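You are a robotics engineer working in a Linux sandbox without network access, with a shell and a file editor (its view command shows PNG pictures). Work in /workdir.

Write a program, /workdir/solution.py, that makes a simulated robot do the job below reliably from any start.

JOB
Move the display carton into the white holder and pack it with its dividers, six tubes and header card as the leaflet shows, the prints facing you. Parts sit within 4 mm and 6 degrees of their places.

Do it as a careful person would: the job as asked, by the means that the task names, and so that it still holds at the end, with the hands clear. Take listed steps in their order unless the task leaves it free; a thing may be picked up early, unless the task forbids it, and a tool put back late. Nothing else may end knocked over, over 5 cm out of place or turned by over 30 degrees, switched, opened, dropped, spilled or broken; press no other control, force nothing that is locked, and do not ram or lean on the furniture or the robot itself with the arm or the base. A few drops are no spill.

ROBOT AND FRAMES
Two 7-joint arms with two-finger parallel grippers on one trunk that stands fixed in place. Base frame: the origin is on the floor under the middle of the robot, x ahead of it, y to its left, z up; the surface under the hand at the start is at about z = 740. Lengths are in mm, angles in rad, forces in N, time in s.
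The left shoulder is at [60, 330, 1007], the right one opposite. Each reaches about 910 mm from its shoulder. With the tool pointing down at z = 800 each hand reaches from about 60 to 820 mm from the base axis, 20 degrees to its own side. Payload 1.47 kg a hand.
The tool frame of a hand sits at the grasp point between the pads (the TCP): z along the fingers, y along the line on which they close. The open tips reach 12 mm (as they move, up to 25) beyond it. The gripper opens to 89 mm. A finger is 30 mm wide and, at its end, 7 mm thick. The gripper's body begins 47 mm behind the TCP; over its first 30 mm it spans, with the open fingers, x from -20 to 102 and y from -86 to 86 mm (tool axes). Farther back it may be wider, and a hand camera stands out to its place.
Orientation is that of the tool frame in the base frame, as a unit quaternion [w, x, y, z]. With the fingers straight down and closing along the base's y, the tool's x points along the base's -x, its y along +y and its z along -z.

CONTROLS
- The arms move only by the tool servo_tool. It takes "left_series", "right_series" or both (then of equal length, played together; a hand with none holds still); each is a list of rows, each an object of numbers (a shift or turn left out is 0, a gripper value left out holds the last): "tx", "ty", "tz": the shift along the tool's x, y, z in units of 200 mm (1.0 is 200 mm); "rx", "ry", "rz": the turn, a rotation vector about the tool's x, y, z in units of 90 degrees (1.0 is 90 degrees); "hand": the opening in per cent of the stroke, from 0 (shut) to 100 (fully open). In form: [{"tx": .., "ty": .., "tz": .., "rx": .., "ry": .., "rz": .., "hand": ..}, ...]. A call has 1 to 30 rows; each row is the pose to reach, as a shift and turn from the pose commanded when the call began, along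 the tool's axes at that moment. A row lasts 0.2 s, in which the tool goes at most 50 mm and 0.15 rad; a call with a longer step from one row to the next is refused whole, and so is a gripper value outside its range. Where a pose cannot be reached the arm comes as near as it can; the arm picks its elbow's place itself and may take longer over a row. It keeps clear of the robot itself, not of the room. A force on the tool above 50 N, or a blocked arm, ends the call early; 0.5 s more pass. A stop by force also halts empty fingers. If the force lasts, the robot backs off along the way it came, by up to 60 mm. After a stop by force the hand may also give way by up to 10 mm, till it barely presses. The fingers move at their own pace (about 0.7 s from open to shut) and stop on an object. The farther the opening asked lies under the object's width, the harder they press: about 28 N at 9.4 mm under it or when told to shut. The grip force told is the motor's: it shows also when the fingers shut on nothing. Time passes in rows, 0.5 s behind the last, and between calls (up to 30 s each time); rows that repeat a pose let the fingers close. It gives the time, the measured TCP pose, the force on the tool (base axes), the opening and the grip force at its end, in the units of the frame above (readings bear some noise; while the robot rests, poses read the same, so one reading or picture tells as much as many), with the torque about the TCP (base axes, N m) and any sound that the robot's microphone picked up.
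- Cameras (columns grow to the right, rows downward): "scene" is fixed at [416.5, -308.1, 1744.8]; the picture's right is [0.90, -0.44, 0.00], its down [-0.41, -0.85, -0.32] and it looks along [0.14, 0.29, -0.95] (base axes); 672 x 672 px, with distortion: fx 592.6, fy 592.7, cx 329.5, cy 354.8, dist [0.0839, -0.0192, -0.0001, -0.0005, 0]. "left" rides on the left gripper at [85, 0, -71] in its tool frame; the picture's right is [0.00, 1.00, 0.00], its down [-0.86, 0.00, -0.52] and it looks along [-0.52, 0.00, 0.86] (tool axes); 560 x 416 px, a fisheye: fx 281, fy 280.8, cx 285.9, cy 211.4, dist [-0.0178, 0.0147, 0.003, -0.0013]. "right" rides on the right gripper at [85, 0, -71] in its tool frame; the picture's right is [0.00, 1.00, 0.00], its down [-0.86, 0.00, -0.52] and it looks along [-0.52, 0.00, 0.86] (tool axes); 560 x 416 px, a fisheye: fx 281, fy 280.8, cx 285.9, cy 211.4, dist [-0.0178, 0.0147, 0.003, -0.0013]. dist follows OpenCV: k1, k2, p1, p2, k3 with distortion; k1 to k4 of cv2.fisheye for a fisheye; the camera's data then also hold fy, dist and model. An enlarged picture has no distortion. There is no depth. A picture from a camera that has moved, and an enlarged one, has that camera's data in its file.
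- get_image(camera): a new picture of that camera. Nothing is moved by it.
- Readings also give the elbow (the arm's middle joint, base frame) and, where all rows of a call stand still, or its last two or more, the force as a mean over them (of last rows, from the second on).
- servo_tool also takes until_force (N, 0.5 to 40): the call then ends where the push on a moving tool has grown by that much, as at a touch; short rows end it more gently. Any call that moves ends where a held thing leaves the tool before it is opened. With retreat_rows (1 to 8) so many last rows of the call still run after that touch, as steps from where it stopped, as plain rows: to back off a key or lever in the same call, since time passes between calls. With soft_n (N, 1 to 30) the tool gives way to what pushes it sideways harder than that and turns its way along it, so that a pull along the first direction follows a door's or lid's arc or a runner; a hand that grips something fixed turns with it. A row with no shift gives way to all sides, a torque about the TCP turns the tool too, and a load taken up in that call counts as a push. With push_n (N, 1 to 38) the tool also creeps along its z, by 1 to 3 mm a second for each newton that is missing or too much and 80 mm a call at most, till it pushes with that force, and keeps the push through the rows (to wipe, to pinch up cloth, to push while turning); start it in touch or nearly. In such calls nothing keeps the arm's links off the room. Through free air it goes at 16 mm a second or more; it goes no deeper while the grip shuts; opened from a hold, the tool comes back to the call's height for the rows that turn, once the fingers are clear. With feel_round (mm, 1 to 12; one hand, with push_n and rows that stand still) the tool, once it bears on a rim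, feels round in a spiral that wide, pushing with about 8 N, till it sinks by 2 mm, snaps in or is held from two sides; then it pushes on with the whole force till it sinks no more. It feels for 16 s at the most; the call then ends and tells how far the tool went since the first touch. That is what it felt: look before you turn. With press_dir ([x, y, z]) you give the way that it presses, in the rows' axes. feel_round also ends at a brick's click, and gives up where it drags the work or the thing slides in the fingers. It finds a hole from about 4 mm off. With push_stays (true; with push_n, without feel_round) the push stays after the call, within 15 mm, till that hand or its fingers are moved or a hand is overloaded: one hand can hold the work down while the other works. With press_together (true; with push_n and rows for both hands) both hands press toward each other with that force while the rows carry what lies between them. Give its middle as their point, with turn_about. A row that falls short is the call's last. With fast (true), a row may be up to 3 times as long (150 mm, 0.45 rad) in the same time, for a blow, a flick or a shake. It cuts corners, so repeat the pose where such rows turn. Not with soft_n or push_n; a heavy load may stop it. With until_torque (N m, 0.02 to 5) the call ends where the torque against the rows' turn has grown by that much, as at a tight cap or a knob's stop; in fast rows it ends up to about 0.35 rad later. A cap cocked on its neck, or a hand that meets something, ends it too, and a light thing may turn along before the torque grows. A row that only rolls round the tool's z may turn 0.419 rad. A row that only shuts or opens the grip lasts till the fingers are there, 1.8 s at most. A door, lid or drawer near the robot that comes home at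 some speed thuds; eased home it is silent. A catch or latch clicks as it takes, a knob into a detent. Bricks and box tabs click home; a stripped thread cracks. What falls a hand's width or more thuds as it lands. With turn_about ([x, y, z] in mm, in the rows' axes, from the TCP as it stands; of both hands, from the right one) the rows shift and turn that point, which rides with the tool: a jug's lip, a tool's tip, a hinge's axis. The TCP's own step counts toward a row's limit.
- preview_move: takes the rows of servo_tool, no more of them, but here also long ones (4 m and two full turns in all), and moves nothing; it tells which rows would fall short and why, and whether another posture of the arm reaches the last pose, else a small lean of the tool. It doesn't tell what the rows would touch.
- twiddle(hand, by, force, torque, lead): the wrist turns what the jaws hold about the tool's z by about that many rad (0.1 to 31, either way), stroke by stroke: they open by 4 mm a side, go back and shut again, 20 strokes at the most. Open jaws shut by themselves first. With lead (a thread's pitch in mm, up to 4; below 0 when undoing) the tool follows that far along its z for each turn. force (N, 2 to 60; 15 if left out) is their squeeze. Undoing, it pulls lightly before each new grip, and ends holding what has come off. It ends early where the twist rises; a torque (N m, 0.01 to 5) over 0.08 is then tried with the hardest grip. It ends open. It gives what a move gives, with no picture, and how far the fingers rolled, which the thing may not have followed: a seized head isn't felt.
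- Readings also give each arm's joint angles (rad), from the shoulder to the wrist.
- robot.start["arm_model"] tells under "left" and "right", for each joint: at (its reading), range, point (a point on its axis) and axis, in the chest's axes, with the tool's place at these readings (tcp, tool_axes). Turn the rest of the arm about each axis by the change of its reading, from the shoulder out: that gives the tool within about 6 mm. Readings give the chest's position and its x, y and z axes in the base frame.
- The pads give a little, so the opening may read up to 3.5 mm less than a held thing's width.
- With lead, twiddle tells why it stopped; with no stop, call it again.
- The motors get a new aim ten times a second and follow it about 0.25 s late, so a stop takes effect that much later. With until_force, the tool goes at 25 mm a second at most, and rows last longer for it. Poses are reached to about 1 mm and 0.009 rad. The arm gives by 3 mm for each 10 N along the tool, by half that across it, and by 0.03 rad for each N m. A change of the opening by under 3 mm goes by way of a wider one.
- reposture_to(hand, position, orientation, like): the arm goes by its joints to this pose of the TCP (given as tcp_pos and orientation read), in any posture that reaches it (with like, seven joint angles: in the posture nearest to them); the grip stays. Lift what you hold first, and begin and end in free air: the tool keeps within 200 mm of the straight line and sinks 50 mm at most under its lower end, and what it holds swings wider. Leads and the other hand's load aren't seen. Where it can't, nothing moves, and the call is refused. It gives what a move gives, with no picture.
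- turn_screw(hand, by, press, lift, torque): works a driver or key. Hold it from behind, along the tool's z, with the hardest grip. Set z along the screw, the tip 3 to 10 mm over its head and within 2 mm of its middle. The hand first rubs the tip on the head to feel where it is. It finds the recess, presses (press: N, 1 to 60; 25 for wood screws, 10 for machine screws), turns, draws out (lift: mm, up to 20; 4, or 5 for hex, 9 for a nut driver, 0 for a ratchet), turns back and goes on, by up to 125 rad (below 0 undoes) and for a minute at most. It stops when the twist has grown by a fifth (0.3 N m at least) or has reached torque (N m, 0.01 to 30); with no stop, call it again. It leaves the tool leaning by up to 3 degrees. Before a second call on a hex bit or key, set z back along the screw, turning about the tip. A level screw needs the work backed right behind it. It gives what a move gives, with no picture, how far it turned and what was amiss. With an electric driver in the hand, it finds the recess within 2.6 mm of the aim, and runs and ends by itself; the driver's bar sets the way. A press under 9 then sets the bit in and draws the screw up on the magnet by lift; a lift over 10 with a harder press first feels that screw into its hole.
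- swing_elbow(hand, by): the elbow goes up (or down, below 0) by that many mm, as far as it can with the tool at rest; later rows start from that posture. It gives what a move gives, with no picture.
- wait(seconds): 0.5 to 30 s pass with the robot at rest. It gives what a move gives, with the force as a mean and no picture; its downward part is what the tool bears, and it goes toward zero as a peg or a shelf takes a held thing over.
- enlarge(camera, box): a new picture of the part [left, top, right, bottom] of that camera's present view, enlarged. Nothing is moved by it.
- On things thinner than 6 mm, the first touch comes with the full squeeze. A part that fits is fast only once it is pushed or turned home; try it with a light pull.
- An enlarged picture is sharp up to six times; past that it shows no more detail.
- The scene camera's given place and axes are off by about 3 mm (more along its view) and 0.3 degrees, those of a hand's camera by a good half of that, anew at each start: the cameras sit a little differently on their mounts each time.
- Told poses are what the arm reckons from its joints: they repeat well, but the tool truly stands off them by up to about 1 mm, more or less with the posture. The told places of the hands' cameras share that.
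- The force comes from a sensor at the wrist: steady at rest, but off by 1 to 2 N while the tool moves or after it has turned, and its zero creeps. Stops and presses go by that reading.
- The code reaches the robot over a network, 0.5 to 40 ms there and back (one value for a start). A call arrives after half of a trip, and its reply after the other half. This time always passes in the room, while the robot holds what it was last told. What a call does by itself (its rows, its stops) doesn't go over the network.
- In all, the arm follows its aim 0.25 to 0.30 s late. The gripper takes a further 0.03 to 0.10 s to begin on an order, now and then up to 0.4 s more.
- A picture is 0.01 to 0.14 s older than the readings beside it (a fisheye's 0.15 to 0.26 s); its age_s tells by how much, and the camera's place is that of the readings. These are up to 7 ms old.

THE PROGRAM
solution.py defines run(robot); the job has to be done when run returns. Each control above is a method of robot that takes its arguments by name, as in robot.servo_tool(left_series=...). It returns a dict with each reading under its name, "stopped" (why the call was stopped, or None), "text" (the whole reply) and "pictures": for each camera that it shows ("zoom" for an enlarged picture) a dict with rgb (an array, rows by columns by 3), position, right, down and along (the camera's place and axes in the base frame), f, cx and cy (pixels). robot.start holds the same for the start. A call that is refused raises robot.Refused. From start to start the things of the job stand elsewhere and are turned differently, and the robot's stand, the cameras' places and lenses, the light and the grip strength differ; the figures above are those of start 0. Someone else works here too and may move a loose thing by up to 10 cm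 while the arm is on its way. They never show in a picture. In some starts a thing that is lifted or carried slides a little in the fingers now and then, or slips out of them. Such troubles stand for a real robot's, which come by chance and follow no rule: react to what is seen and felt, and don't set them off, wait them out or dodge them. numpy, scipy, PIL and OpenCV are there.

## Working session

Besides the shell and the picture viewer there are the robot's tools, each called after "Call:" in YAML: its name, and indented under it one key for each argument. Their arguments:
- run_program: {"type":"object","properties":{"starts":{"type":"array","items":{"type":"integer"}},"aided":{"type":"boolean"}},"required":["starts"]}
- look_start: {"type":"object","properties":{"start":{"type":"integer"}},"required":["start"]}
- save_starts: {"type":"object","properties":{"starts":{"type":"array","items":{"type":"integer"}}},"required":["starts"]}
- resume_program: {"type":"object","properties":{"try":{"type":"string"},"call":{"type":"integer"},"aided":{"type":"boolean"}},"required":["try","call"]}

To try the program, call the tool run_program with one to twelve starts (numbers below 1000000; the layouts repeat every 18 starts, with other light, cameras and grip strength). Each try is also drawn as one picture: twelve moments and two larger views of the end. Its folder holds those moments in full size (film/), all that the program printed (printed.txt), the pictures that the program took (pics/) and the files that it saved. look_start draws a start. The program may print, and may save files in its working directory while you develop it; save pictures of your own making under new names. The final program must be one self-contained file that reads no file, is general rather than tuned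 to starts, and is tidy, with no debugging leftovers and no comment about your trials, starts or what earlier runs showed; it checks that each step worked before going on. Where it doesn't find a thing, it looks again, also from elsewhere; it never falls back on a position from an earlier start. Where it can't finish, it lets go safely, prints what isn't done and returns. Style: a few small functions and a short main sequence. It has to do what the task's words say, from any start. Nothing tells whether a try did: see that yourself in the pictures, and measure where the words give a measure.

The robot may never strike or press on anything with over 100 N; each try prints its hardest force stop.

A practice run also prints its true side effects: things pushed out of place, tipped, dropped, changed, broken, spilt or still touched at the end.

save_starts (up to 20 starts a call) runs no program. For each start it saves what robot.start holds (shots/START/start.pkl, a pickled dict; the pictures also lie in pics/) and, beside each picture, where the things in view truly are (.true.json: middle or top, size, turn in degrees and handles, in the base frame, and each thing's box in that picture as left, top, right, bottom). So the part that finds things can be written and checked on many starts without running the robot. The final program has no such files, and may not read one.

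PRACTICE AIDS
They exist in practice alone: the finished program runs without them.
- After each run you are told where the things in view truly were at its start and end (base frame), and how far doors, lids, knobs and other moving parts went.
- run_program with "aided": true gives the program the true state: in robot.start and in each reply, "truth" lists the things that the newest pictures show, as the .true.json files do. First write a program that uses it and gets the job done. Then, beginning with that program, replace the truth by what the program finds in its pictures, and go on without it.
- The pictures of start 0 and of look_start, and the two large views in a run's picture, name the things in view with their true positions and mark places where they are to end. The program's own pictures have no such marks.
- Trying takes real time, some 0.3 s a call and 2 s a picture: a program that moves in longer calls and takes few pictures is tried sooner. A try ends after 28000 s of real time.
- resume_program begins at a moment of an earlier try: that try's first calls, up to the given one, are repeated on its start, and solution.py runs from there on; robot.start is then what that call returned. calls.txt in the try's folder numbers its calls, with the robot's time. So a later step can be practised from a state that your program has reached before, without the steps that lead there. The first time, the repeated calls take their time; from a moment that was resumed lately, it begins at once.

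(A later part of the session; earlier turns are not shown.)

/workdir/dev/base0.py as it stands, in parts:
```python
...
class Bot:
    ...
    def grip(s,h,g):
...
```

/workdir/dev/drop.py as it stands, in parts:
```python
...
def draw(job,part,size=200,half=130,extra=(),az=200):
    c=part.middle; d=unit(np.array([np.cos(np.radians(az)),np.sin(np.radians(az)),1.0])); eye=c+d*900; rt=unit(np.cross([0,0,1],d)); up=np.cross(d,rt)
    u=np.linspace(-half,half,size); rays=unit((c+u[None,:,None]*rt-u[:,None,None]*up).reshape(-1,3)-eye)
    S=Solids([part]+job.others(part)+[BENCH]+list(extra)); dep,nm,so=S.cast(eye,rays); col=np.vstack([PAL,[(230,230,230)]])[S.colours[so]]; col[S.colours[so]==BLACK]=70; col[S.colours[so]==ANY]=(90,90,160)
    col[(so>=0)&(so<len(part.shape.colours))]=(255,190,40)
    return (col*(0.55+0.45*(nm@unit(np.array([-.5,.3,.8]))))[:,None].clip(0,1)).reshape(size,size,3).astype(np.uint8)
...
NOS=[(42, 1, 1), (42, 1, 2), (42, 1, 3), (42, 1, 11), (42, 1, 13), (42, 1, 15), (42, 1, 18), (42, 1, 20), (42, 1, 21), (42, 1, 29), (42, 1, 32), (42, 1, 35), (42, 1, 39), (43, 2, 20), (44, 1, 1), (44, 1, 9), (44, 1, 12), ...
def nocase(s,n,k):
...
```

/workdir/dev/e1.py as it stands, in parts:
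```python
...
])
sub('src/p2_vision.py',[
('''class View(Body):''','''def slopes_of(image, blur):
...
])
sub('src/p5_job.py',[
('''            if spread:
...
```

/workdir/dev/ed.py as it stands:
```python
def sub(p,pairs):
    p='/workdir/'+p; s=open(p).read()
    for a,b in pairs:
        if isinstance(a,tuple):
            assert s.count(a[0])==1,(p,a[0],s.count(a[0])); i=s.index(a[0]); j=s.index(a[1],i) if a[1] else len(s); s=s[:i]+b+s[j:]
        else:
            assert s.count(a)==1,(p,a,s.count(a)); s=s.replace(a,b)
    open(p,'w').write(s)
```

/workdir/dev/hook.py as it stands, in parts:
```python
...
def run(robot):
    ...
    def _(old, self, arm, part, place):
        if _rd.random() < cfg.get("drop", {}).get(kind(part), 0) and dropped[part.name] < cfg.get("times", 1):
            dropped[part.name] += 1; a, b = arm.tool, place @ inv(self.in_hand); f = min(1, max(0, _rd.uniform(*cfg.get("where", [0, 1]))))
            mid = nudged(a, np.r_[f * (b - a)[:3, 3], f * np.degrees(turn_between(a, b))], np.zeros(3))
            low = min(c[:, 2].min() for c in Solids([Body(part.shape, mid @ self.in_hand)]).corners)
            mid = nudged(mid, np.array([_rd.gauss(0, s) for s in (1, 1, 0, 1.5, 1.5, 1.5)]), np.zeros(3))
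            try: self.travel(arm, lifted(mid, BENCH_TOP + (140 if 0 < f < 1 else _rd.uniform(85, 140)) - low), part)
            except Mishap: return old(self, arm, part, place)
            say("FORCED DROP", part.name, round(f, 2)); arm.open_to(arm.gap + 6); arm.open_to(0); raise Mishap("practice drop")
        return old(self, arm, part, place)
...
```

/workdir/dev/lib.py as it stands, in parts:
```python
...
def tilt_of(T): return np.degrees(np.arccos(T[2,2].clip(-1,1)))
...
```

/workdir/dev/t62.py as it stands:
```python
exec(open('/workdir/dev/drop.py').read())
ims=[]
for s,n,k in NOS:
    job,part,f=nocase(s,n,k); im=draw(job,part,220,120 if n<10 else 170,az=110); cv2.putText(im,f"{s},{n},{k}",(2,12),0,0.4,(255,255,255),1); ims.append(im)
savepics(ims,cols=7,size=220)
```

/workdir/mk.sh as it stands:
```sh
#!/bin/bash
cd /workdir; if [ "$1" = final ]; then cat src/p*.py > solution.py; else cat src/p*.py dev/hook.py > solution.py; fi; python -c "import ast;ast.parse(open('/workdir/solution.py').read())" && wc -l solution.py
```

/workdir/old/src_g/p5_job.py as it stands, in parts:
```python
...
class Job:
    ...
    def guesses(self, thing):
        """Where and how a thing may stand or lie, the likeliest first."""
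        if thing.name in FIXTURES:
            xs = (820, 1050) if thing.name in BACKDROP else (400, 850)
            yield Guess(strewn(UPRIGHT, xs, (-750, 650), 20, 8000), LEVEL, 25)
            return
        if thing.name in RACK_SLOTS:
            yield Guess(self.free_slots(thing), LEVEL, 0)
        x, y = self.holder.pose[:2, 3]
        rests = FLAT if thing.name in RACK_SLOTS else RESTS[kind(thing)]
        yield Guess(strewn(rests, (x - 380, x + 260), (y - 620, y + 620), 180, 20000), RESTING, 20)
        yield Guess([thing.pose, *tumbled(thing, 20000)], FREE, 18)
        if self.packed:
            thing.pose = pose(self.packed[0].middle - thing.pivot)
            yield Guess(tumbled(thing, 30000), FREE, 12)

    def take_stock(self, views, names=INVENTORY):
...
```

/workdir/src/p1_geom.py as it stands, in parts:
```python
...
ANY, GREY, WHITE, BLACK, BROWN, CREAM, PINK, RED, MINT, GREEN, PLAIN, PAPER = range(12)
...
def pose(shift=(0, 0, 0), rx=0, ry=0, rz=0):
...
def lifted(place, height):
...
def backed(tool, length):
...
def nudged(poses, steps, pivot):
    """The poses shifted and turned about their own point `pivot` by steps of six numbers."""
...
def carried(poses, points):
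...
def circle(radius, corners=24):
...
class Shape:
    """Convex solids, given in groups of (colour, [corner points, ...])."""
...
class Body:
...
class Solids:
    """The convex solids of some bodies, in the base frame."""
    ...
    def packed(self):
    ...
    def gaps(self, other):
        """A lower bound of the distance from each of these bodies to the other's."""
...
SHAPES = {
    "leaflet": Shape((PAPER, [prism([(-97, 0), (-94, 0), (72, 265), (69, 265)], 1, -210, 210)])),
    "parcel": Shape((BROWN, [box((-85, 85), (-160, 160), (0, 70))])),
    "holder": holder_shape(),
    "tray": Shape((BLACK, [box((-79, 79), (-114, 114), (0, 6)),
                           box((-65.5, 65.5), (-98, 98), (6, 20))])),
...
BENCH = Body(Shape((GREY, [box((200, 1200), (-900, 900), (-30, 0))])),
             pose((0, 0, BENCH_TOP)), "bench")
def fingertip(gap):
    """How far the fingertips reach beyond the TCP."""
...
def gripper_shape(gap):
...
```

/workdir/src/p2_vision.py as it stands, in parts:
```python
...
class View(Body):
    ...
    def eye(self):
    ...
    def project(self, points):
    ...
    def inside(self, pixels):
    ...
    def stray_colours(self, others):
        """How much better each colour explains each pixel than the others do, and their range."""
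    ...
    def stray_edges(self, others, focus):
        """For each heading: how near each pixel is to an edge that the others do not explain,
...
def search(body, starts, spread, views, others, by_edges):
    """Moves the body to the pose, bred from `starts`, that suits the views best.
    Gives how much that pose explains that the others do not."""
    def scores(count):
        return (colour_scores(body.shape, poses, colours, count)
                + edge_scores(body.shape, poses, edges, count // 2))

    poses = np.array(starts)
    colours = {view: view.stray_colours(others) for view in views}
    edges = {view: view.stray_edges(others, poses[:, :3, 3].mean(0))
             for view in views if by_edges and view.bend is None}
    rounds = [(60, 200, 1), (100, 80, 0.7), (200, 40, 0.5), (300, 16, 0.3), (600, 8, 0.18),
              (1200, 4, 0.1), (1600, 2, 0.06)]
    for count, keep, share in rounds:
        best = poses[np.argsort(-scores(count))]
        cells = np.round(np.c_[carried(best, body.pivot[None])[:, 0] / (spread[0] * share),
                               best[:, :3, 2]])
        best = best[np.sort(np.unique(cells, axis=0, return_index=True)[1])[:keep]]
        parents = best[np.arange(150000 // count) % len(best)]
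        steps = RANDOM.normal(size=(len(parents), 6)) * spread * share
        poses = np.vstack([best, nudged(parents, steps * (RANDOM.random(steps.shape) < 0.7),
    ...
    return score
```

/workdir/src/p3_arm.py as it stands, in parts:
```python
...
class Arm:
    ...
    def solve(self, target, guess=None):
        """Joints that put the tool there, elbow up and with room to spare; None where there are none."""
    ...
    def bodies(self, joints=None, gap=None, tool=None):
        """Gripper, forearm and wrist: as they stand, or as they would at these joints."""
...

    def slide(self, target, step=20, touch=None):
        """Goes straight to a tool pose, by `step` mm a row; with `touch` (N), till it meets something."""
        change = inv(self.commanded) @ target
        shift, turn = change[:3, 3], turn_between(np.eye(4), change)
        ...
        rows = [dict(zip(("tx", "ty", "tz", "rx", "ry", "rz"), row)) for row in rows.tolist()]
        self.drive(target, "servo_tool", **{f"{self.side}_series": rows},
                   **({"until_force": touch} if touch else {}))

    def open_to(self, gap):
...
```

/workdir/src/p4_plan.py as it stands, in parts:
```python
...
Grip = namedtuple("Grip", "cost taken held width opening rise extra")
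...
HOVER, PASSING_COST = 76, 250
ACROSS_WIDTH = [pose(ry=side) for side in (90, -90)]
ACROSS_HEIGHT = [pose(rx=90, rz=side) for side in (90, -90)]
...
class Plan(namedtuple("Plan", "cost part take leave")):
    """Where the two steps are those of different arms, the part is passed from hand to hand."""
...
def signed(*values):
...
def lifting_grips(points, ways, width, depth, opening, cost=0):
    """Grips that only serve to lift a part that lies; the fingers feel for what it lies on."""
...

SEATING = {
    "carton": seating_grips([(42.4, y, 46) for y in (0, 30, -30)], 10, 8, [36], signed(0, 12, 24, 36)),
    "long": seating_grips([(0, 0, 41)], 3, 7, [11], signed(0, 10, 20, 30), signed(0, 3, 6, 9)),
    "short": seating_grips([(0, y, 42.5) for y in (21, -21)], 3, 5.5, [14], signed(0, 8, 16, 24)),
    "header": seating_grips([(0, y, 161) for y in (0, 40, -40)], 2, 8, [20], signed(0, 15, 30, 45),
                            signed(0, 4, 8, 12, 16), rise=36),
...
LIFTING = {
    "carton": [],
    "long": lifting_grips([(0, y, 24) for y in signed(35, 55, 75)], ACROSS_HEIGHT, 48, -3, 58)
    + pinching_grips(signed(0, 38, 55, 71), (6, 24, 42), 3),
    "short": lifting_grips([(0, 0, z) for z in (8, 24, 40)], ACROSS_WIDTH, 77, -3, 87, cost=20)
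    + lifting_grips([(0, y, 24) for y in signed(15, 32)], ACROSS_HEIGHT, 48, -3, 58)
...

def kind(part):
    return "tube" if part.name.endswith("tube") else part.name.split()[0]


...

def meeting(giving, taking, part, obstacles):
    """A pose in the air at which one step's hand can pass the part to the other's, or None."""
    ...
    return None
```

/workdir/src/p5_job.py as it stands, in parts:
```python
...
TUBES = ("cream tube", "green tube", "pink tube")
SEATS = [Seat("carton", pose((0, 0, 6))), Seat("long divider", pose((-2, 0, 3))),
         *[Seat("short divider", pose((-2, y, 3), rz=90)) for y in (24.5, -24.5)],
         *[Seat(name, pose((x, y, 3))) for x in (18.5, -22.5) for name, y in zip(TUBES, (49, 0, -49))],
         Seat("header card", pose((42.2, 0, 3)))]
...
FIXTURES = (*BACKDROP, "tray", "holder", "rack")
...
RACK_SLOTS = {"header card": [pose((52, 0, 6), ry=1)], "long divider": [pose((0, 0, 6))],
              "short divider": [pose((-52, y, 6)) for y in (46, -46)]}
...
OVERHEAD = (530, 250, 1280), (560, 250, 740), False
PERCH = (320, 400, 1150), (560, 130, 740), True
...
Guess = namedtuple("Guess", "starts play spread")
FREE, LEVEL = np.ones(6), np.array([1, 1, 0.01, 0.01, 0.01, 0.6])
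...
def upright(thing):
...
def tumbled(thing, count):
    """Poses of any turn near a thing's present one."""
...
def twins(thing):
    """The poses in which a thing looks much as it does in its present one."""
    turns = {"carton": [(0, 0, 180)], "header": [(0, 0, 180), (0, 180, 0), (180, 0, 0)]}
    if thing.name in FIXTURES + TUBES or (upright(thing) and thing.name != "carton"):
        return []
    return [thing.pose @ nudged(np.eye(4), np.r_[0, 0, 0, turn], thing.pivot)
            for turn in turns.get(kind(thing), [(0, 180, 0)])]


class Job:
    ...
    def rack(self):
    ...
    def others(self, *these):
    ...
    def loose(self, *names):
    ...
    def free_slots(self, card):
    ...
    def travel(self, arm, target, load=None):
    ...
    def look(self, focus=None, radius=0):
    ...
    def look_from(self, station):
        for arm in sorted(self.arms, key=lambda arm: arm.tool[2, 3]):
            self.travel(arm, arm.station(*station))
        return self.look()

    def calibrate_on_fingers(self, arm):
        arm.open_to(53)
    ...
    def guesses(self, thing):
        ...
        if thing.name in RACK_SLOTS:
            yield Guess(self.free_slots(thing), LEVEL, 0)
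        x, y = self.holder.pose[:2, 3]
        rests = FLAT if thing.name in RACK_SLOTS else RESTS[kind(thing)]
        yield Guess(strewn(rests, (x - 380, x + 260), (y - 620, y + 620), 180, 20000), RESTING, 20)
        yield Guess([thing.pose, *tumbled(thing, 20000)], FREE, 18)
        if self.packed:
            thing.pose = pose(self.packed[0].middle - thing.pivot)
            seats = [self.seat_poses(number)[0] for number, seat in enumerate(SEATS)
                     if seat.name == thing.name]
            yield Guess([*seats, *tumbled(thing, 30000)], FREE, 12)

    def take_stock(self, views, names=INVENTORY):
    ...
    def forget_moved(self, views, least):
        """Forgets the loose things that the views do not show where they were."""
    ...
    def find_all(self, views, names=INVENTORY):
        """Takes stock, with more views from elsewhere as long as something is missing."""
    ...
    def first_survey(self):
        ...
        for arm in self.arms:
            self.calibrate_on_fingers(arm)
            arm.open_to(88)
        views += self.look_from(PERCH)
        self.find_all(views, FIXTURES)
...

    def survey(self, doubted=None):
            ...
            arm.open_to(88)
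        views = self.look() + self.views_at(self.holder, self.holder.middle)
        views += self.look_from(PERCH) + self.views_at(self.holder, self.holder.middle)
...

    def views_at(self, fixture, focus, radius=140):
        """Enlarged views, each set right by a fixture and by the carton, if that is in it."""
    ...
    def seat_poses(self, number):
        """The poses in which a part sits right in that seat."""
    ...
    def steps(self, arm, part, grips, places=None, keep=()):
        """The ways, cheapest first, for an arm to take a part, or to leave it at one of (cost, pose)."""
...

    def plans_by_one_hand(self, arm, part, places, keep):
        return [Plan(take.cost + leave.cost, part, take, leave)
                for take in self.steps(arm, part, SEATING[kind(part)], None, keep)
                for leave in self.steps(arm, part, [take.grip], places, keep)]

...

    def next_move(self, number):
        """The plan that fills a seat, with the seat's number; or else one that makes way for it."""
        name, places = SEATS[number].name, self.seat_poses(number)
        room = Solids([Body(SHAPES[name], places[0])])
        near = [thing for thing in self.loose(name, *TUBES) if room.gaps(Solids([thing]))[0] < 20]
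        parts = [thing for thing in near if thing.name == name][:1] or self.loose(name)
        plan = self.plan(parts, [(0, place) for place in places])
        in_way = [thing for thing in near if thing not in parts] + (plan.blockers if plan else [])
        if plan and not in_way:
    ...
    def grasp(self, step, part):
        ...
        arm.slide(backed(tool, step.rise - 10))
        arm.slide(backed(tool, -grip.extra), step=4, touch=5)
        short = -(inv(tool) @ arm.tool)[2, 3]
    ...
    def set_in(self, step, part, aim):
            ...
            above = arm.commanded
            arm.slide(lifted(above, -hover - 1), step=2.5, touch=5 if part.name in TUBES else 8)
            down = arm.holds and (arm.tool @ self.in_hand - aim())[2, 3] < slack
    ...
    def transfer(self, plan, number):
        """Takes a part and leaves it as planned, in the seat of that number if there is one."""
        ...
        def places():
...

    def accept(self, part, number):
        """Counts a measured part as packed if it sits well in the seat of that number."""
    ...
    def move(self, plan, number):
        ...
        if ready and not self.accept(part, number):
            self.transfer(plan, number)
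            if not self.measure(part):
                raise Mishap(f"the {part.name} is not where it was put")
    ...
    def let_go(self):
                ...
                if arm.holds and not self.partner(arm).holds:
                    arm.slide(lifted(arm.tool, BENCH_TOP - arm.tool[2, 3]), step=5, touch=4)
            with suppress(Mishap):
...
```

View /workdir/pics/s.png

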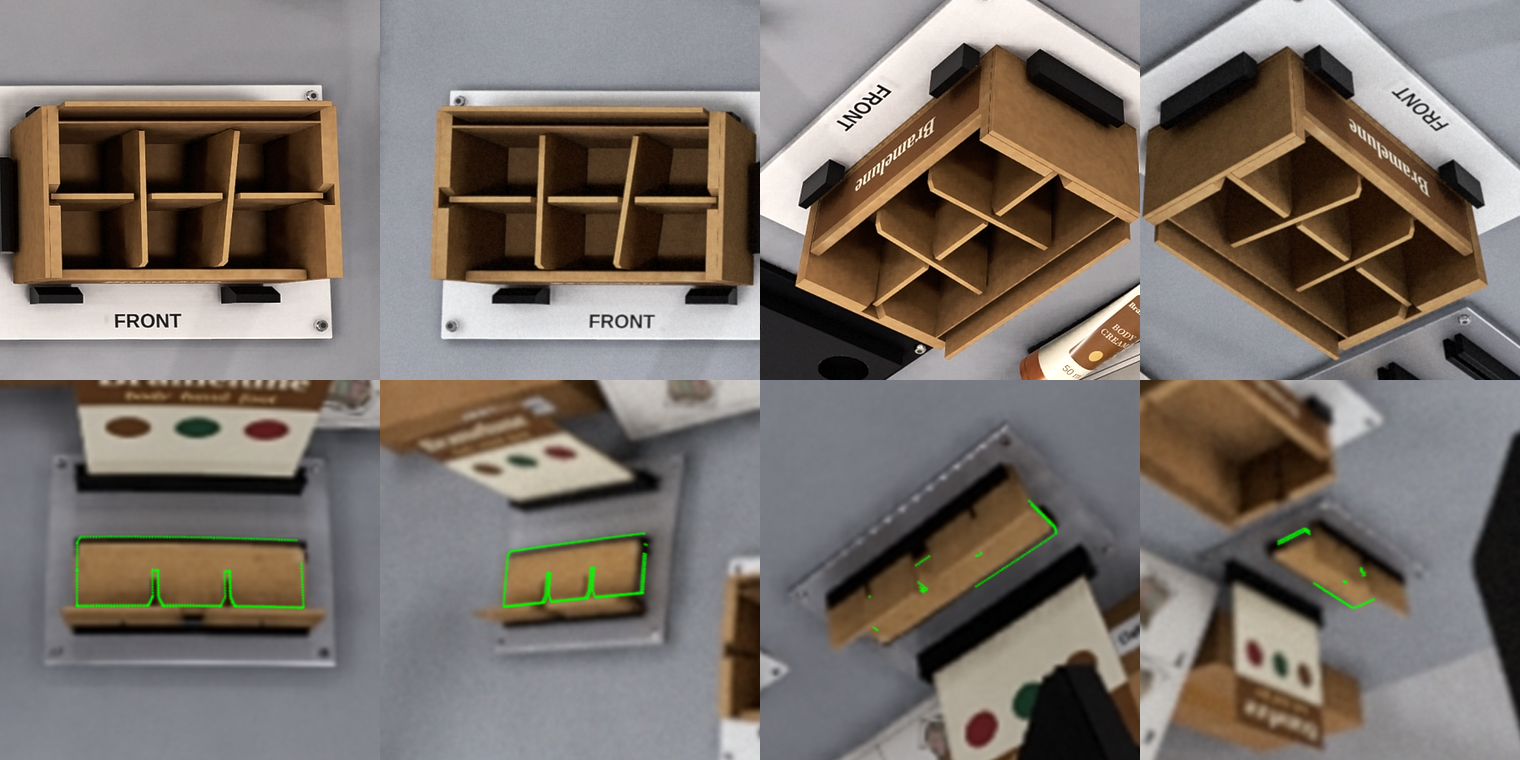

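```bash
cd /workdir/dev; export OMP_NUM_THREADS=1 OPENBLAS_NUM_THREADS=1; sed -i 's/np.vstack(\[PAL,\[(230,230,230)\]\])/np.vstack([PAL,[(200,200,200),(230,230,230)]])/' drop.py; python t62.py
```

```text
(no output)
```

View /workdir/pics/s.png

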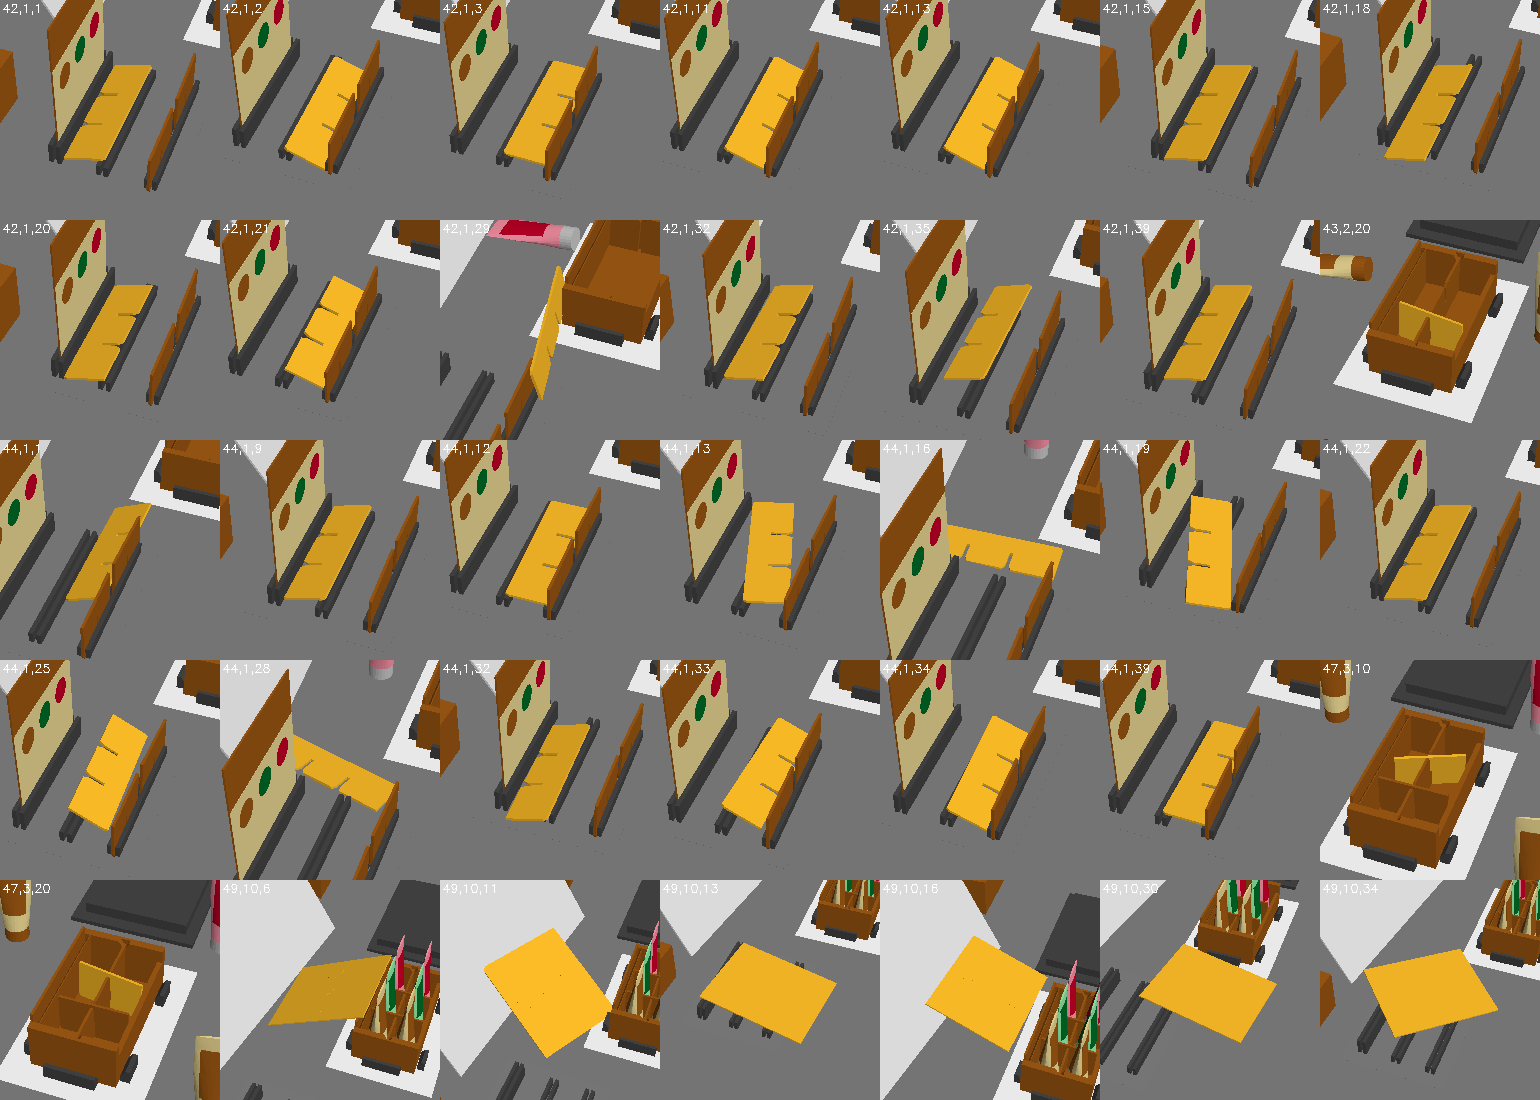

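```bash
cd /workdir/dev; export OMP_NUM_THREADS=1 OPENBLAS_NUM_THREADS=1; cat > e2.py <<'E'
from ed import sub
sub('src/p2_vision.py',[
('''    poses = np.array(starts)
    colours = {view: view.stray_colours(others) for view in views}
    edges = {view: view.stray_edges(others, poses[:, :3, 3].mean(0))
             for view in views if by_edges and view.bend is None}
''','''    poses = np.array(starts)
    focus = carried(poses, body.pivot[None]).mean(0)
    colours = {view: view.stray_colours(others) for view in views}
    edges = {view: view.stray_edges(others, focus) for view in views
             if by_edges and view.bend is None and view.inside(view.project(focus))}
'''),
])
sub('src/p3_arm.py',[
('''    def slide(self, target, step=20, touch=None):
        """Goes straight to a tool pose, by `step` mm a row; with `touch` (N), till it meets something."""
''','''    def slide(self, target, step=20, **forces):
        """Goes straight to a tool pose, by `step` mm a row."""
'''),
('''**{f"{self.side}_series": rows},
                   **({"until_force": touch} if touch else {}))''','''**{f"{self.side}_series": rows}, **forces)'''),
])
sub('src/p4_plan.py',[
('''    "carton": [],
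''','''    "carton": lifting_grips([(47.3, y, 33) for y in signed(30, 55)], ACROSS_HEIGHT[1:], 66, 12, 86)
    + lifting_grips([(-47.3, y, 20) for y in signed(0, 45)], ACROSS_HEIGHT[:1], 40, 12, 60)
    + lifting_grips([(-15, 81, 28)], [pose(rx=90)], 56, 12, 76)
    + lifting_grips([(-15, -81, 28)], [pose(rx=-90)], 56, 12, 76),
'''),
('''

def kind(part):''','''DRAGGING = {name: [grip._replace(held=grip.taken) for grip in lifting_grips(
    [SHAPES[name].middle], ACROSS_WIDTH + ACROSS_HEIGHT, 0, -3.5, 0)]
    for name in ("long divider", "short divider", "header card")}


def kind(part):'''),
('''def meeting(giving''','''def drag_ends(part, obstacles):
    """The poses to which a lying part can be slid without running into anything."""
    solids, corners = Solids(obstacles), Solids([part]).packed[0]
    allowed = np.minimum(solids.gaps(Solids([part])), 0) - 2
    for x, y in np.vstack([circle(45, 8), circle(70, 8)]):
        swept = Shape((ANY, [np.vstack([corners, corners + (x, y, 0)])]))
        if (solids.gaps(Solids([Body(swept, np.eye(4))])) > allowed).all():
            yield pose((x, y, 0)) @ part.pose


def meeting(giving'''),
])
sub('src/p5_job.py',[
('''    turns = {"carton": [(0, 0, 180)], "header": [(0, 0, 180), (0, 180, 0), (180, 0, 0)]}
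    if thing.name in FIXTURES + TUBES or (upright(thing) and thing.name != "carton"):
        return []
    return [thing.pose @ nudged(np.eye(4), np.r_[0, 0, 0, turn], thing.pivot)
            for turn in turns.get(kind(thing), [(0, 180, 0)])]
''','''    if thing.name in FIXTURES + TUBES:
        return []
    if upright(thing):
        axes = [2] if thing.name == "carton" else []
    else:
        axes = [1] if thing.name.endswith("divider") else [0, 1, 2]
    return [thing.pose @ nudged(np.eye(4), 180 * np.eye(6)[3 + axis], thing.pivot) for axis in axes]
'''),
('''            yield Guess(self.free_slots(thing), LEVEL, 0)
''','''            yield Guess(self.free_slots(thing), LEVEL, 0)
            if self.packed:
                yield Guess([self.seat_poses(number)[0] for number, seat in enumerate(SEATS)
                             if seat.name == thing.name], FREE, 4)
'''),
('''            seats = [self.seat_poses(number)[0] for number, seat in enumerate(SEATS)
                     if seat.name == thing.name]
            yield Guess([*seats, *tumbled(thing, 30000)], FREE, 12)
''','''            yield Guess(tumbled(thing, 30000), FREE, 12)
'''),
(('        views = self.look() + self.views_at(self.holder','    def views_at('),'''        views, fixtures = [], [self.holder] + [self.rack] * (doubted in RACK_SLOTS)
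        for station in (OVERHEAD, PERCH):
            views += self.look_from(station)
            for fixture in fixtures:
                views += self.views_at(fixture, fixture.middle)
        self.forget_moved(views, 0.4)
        self.things = self.others(*self.loose(doubted))
        self.find_all(views)

'''),
('''        for arm in sorted(self.arms, key=lambda arm: arm.tool[2, 3]):
            self.travel(arm, arm.station(*OVERHEAD))
            arm.open_to(88)
''',''),
('''            self.travel(arm, arm.station(*station))
        return self.look()
''','''            self.travel(arm, arm.station(*station))
            arm.open_to(88)
        return self.look()
'''),
('''            self.calibrate_on_fingers(arm)
            arm.open_to(88)
''','''            self.calibrate_on_fingers(arm)
'''),
('''    def plans_by_one_hand(self, arm, part, places, keep):
        return [Plan(take.cost + leave.cost, part, take, leave)
                for take in self.steps(arm, part, SEATING[kind(part)], None, keep)
''','''    def plans_by_one_hand(self, arm, part, places, keep, grips=None):
        return [Plan(take.cost + leave.cost, part, take, leave)
                for take in self.steps(arm, part, grips or SEATING[kind(part)], None, keep)
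'''),
('''    def next_move(self, number):''','''    def plan_drag(self, card):
        """A plan that drags a fallen card to where there are most ways to take it."""
        start, ends = card.pose, []
        for card.pose in list(drag_ends(card, [BENCH] + self.others(card))):
            ways = sum(len(self.steps(arm, card, LIFTING[kind(card)])) for arm in self.arms)
            ends += [(1000 / ways, card.pose)] if ways else []
        card.pose = start
        return min((plan for arm in self.arms for plan in self.plans_by_one_hand(
            arm, card, ends, (), DRAGGING[card.name])), key=by_cost, default=None)

    def next_move(self, number):'''),
('''        in_way = [thing for thing in near''','''        if parts and name in DRAGGING and not plan:
            plan, number = self.plan_drag(parts[0]), None
        in_way = [thing for thing in near'''),
('step=4, touch=5)','step=4, until_force=5)'),
('step=2.5, touch=5 if part.name in TUBES else 8)','step=2.5, until_force=5 if part.name in TUBES else 8)'),
('step=5, touch=4)','step=5, until_force=4)'),
('''    def accept(self, part, number):''','''    def drag(self, plan):
        """Presses the shut fingertips on a fallen card and slides it as planned."""
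        arm, card = plan.take.arm, plan.part
        tool, shift = card.pose @ plan.take.grip.taken, plan.leave.place @ inv(plan.take.place)
        arm.slide(backed(tool, HOVER - 10))
        arm.slide(backed(tool, -10), step=4, until_force=3)
        arm.slide(shift @ arm.commanded, step=3, push_n=5)
        arm.slide(lifted(arm.tool, HOVER), step=8)
        card.pose = shift @ card.pose

    def accept(self, part, number):'''),
('''            self.transfer(plan, number)
            if not''','''            if plan.take.grip.opening:
                self.transfer(plan, number)
            else:
                self.drag(plan)
            if not'''),
])
E
python e2.py; cat > t63.py <<'E'
exec(open('/workdir/dev/drop.py').read())
for s,n,k in NOS[int(sys.argv[1])::2]:
    job,part,f=nocase(s,n,k); t0=time.time(); p=job.plan_drag(part); o=None
    if p:
        sh=(p.leave.place-p.take.place)[:3,3]; part.pose=p.leave.place; q=job.plan([part],[(0,p) for p in job.seat_poses(n)])
        o=(p.take.arm.side,round(p.cost),sh.round(),round(tilt_of(-(p.take.place@p.take.grip.taken))),len(p.blockers),q and round(q.cost))
    print(s,n,k,o,round(time.time()-t0),flush=True)
E
(timeout 570 python t63.py 0 > o1.txt 2>&1 & timeout 570 python t63.py 1 > o2.txt 2>&1; wait); cat o1.txt o2.txt; python - <<'E'
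exec(open('lib.py').read())
for w in ACROSS_HEIGHT+[pose(rx=90),pose(rx=-90)]: print(w[:3,2].round(1), w[:3,1].round(1))
E
```

```text
42 1 1 None 3
42 1 3 ('left', 140, array([ 0., 70.,  0.]), 0, 0, 303) 10
42 1 13 None 3
42 1 18 None 3
42 1 21 None 3
42 1 32 None 3
42 1 39 None 3
44 1 1 None 0
44 1 12 ('left', 136, array([ 0., 70.,  0.]), 0, 0, 304) 10
44 1 16 ('right', 238, array([  0., -45.,   0.]), 15, 0, 369) 7
44 1 22 ('left', 247, array([  0., -70.,   0.]), 26, 0, None) 6
44 1 28 None 1
44 1 33 ('left', 199, array([  0., -70.,   0.]), 5, 0, 350) 5
44 1 39 ('left', 131, array([ 0., 70.,  0.]), 0, 0, 304) 10
47 3 20 None 0
49 10 11 None 0
49 10 16 ('right', 182, array([ 0., 70.,  0.]), 19, 0, None) 11
49 10 34 ('left', 135, array([-49.,  49.,   0.]), 7, 0, 376) 24
42 1 2 None 3
42 1 11 None 3
42 1 15 None 3
42 1 20 None 3
42 1 29 None 0
42 1 35 ('left', 249, array([  0., -70.,   0.]), 23, 0, None) 6
43 2 20 None 0
44 1 9 ('left', 249, array([  0., -70.,   0.]), 26, 0, None) 5
44 1 13 ('left', 195, array([ 0., 70.,  0.]), 15, 0, 305) 6
44 1 19 ('left', 187, array([ 0., 70.,  0.]), 13, 0, 305) 6
44 1 25 ('left', 205, array([ 0., 70.,  0.]), 12, 0, 339) 4
44 1 32 ('left', 269, array([  0., -70.,   0.]), 26, 0, 502) 5
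44 1 34 ('left', 196, array([ 0., 70.,  0.]), 7, 0, 318) 6
47 3 10 None 0
49 10 6 ('right', 140, array([ 0., 70.,  0.]), 3, 0, 306) 15
49 10 13 ('left', 170, array([-49.,  49.,   0.]), 8, 0, 341) 27
49 10 30 ('left', 250, array([-70.,   0.,   0.]), 7, 0, 384) 16
[ 1. -0.  0.] [-0.  0.  1.]
[-1. -0.  0.] [0. 0. 1.]
[ 0. -1.  0.] [0. 0. 1.]
[0. 1. 0.] [-0.  0. -1.]
```

```bash
cd /workdir/dev; export OMP_NUM_THREADS=1 OPENBLAS_NUM_THREADS=1; cat > t64.py <<'E'
exec(open('/workdir/dev/drop.py').read())
for s,n,k in eval(sys.argv[1]):
    job,part,f=nocase(s,n,k); st=part.pose; o=[]
    nt=[len(job.steps(a,part,DRAGGING[part.name])) for a in job.arms]
    for e in list(drag_ends(part,[BENCH]+job.others(part))):
        part.pose=e; o.append((tuple((e-st)[:2,3].round().astype(int).tolist()),[len(job.steps(a,part,LIFTING[kind(part)])) for a in job.arms],[len(job.steps(a,part,DRAGGING[part.name])) for a in job.arms]))
    part.pose=st; print(s,n,k,(part.middle-job.rack.pose[:3,3]).round(),job.rack.pose[:2,3].round(),'normal',st[:3,0].round(2),nt,o)
E
python t64.py "[(42,1,1),(42,1,2),(42,1,13),(42,1,15),(42,1,18),(42,1,21),(44,1,22),(44,1,28),(44,1,9),(44,1,1),(42,1,29)]"
```

```text
42 1 1 [22. -5. 15.] [698. 269.] normal [-0.33  0.   -0.95] [0, 0] [((0, 45), [5, 0], [0, 0]), ((0, -45), [8, 5], [1, 0]), ((0, 70), [14, 0], [0, 0]), ((0, -70), [10, 6], [1, 0])]
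42 1 2 [-22.   3.  15.] [698. 269.] normal [-0.33  0.    0.95] [0, 0] [((0, 45), [16, 0], [0, 0]), ((0, -45), [6, 4], [0, 0]), ((0, 70), [27, 0], [0, 0]), ((0, -70), [14, 8], [1, 0])]
42 1 13 [-21.  -1.  15.] [698. 269.] normal [-0.34  0.    0.94] [0, 0] [((0, 45), [14, 0], [0, 0]), ((0, -45), [6, 4], [0, 0]), ((0, 70), [27, 0], [0, 0]), ((0, -70), [11, 8], [1, 0])]
42 1 15 [22.  1. 15.] [698. 269.] normal [-0.32  0.   -0.95] [0, 0] [((0, 45), [10, 0], [0, 0]), ((0, -45), [6, 0], [1, 0]), ((0, 70), [14, 0], [0, 0]), ((0, -70), [10, 6], [1, 0])]
42 1 18 [21. 20. 15.] [698. 269.] normal [ 0.33 -0.    0.95] [0, 0] [((0, 45), [14, 0], [0, 0]), ((0, -45), [1, 0], [0, 0]), ((0, 70), [14, 0], [1, 0]), ((0, -70), [8, 5], [1, 0])]
42 1 21 [-21.  -9.  15.] [698. 269.] normal [ 0.33  0.   -0.94] [0, 0] [((0, 45), [6, 0], [0, 0]), ((0, -45), [7, 5], [1, 0]), ((0, 70), [18, 0], [0, 0]), ((0, -70), [13, 9], [1, 0])]
44 1 22 [22. -1. 15.] [701. 121.] normal [-0.33  0.   -0.94] [1, 1] [((0, 45), [12, 0], [1, 0]), ((0, -45), [10, 12], [1, 1]), ((0, 70), [15, 0], [1, 0]), ((0, -70), [14, 14], [1, 1])]
44 1 28 [  32. -122.    5.] [701. 121.] normal [ 0.02  0.13 -0.99] [2, 6] [((-32, -32), [0, 4], [0, 3]), ((0, -45), [2, 8], [0, 3])]
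44 1 9 [22. -8. 15.] [701. 121.] normal [-0.33  0.01 -0.94] [1, 1] [((0, 45), [5, 0], [1, 0]), ((0, -45), [8, 12], [1, 1]), ((0, 70), [16, 0], [1, 0]), ((0, -70), [12, 12], [1, 1])]
44 1 1 [-29. -59.  17.] [701. 121.] normal [ 0.44 -0.01  0.9 ] [3, 2] []
42 1 29 [ -47. -144.   38.] [698. 269.] normal [-0.97 -0.13  0.2 ] [0, 2] []
```

```bash
cd /workdir/dev; export OMP_NUM_THREADS=1 OPENBLAS_NUM_THREADS=1; cat > t65.py <<'E'
exec(open('/workdir/dev/drop.py').read())
for c in ((42,1,2),(42,1,1)):
  job,part,f=nocase(*c); O=[BENCH]+job.others(part); S=Solids(O); arm=job.arms[0]
  for g in DRAGGING[part.name]:
    T=part.pose@g.taken
    if T[2,2]>-0.85: continue
    G=S.gaps(Solids([Body(gripper_shape(0),T)])); q=arm.solve(T)
    if G.min()>-5: print('z',T[:3,2].round(2),'x',T[:3,0].round(1),O[G.argmin()].name,G.min().round(1),'own',Solids([part]).gaps(Solids([Body(gripper_shape(0),T)])).round(1),None if q is None else q.round(1),[arm.solve(e) is not None for e in (backed(T,76),lifted(T,76))], q is not None and [(O[x.argmin()].name,x.min().round()) for x in [S.gaps(Solids(arm.bodies(q,0,T)))]])
  print()
E
python t65.py
```

```text
z [ 0.33 -0.   -0.95] x [-0.9  0.  -0.3] short divider -0.9 own [2.] None [False, False] False
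z [ 0.33 -0.   -0.95] x [ 0.9 -0.   0.3] short divider -0.9 own [2.] [ 0.1  0.6  0.   2.  -0.1  0.3  0.2] [True, True] [('short divider', np.float64(-1.0))]
z [ 0.07  0.   -1.  ] x [-1.   0.  -0.1] rack 3.8 own [2.] None [False, False] False
z [-0.19  0.   -0.98] x [-1.   0.   0.2] header card -4.6 own [2.] None [False, False] False

z [ 0.44 -0.   -0.9 ] x [-0.9  0.  -0.4] rack 5.2 own [2.] None [True, False] False
```

```bash
cd /workdir/dev; export OMP_NUM_THREADS=1 OPENBLAS_NUM_THREADS=1; cat > e3.py <<'E'
from ed import sub
sub('src/p4_plan.py',[
(('DRAGGING = {name:','def kind(part)'),'''DRAGGING = {name: dragging_grips(SHAPES[name].middle)
            for name in ("long divider", "short divider", "header card")}


'''),
('''SEATING = {''','''def dragging_grips(point):
    """The shut fingertips just off a point on either face of a card."""
    grips = []
    for way, turn, lean, roll in product(ACROSS_WIDTH, range(0, 360, 90), *[signed(0, 20, 40)] * 2):
        tips = backed(pose(point) @ way, 3.5 + np.sin(np.radians(np.abs([lean, roll]))) @ (15, 8))
        tool = backed(tips @ pose(rz=turn) @ pose(rx=roll, ry=lean), fingertip(0))
        grips.append(Grip(0.03 * (lean ** 2 + roll ** 2), tool, tool, 0, 0, HOVER, 0))
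    return grips


SEATING = {'''),
])
sub('src/p5_job.py',[
(('    def plan_drag(self, card):','    def next_move('),'''    def plan_drag(self, card, places):
        """A plan that drags a fallen card to where it can be taken, and brought to one of the places."""
        start, ends = card.pose, []
        for end in list(drag_ends(card, [BENCH] + self.others(card))):
            card.pose = end
            if onward := self.plan([card], places):
                ends.append((onward.cost, end))
        card.pose = start
        return min((plan for arm in self.arms for plan in self.plans_by_one_hand(
            arm, card, ends, (), DRAGGING[card.name])), key=by_cost, default=None)

'''),
('''        name, places = SEATS[number].name, self.seat_poses(number)
        room = Solids([Body(SHAPES[name], places[0])])
''','''        name, places = SEATS[number].name, [(0, place) for place in self.seat_poses(number)]
        room = Solids([Body(SHAPES[name], places[0][1])])
'''),
('plan = self.plan(parts, [(0, place) for place in places])','plan = self.plan(parts, places)'),
('self.plan_drag(parts[0]), None','self.plan_drag(parts[0], places), None'),
])
E
python e3.py; sed -i 's/job.plan_drag(part)/job.plan_drag(part,[(0,p) for p in job.seat_poses(n)])/' t63.py
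(timeout 570 python t63.py 0 > o1.txt 2>&1 & timeout 570 python t63.py 1 > o2.txt 2>&1; wait); cat o1.txt o2.txt
```

```text
42 1 1 ('left', 678, array([ 0., 45.,  0.]), 21, 0, 450) 12
42 1 3 ('left', 420, array([ 0., 70.,  0.]), 0, 0, 303) 23
42 1 13 ('left', 469, array([ 0., 70.,  0.]), 0, 0, 317) 13
42 1 18 ('left', 591, array([ 0., 70.,  0.]), 29, 0, 374) 12
42 1 21 ('left', 464, array([ 0., 70.,  0.]), 1, 0, 317) 14
42 1 32 ('left', 592, array([ 0., 70.,  0.]), 29, 0, 373) 12
42 1 39 ('left', 676, array([ 0., 70.,  0.]), 21, 0, 448) 12
44 1 1 None 0
44 1 12 ('left', 419, array([ 0., 70.,  0.]), 0, 0, 304) 16
44 1 16 ('right', 515, array([  0., -70.,   0.]), 20, 0, 362) 17
44 1 22 ('left', 618, array([ 0., 70.,  0.]), 21, 0, 410) 10
44 1 28 ('left', 523, array([  0., -45.,   0.]), 20, 0, 367) 5
44 1 33 ('left', 463, array([ 0., 70.,  0.]), 1, 0, 307) 11
44 1 39 ('left', 413, array([ 0., 45.,  0.]), 0, 0, 304) 16
47 3 20 None 0
49 10 11 None 1
49 10 16 None 15
49 10 34 ('left', 440, array([ 0., 70.,  0.]), 7, 0, 350) 53
42 1 2 ('left', 459, array([ 0., 70.,  0.]), 1, 0, 317) 14
42 1 11 ('left', 459, array([ 0., 70.,  0.]), 1, 0, 317) 13
42 1 15 ('left', 674, array([ 0., 45.,  0.]), 21, 0, 448) 10
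42 1 20 ('left', 603, array([ 0., 70.,  0.]), 21, 0, 373) 12
42 1 29 None 0
42 1 35 ('left', 655, array([ 0., 70.,  0.]), 27, 0, 437) 11
43 2 20 None 0
44 1 9 ('left', 611, array([ 0., 70.,  0.]), 21, 0, 410) 10
44 1 13 ('left', 469, array([ 0., 70.,  0.]), 28, 0, 305) 9
44 1 19 ('left', 467, array([ 0., 70.,  0.]), 13, 0, 305) 9
44 1 25 ('left', 476, array([  0., -45.,   0.]), 7, 0, 338) 9
44 1 32 ('left', 615, array([ 0., 70.,  0.]), 21, 0, 412) 11
44 1 34 ('left', 476, array([ 0., 70.,  0.]), 2, 0, 318) 12
47 3 10 None 0
49 10 6 ('right', 433, array([ 0., 70.,  0.]), 20, 0, 306) 22
49 10 13 ('left', 443, array([-49.,  49.,   0.]), 7, 0, 341) 65
49 10 30 ('left', 467, array([-70.,   0.,   0.]), 7, 0, 384) 28
```

```bash
cd /workdir; python - <<'E'
import sys; sys.path.insert(0,'dev')
from ed import sub
sub('dev/hook.py',[('''            low = min(c[:, 2].min() for c in Solids([Body(part.shape, mid @ self.in_hand)]).corners)
            mid = nudged(mid, np.array([_rd.gauss(0, s) for s in (1, 1, 0, 1.5, 1.5, 1.5)]), np.zeros(3))
''','''            tl = cfg.get("tilt", {}).get(kind(part), 1.5)
            mid = nudged(mid, np.array([_rd.gauss(0, s) for s in (1, 1, 0, tl, tl, 1.5)]).clip(-45, 45), np.zeros(3))
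            low = min(c[:, 2].min() for c in Solids([Body(part.shape, mid @ self.in_hand)]).corners)
'''),('_rd.uniform(85, 140)','_rd.uniform(*((85, 140) if f else (65, 120)))')])
E
echo '{"drop":{"long":1.0,"carton":0.6},"tilt":{"carton":25},"where":[-1.5,0.4],"skip":[2,3,4,5,6,7,8,9,10],"attempts":8,"times":1}' > dev/cfg.json; ./mk.sh
```

```text
1739 solution.py
```

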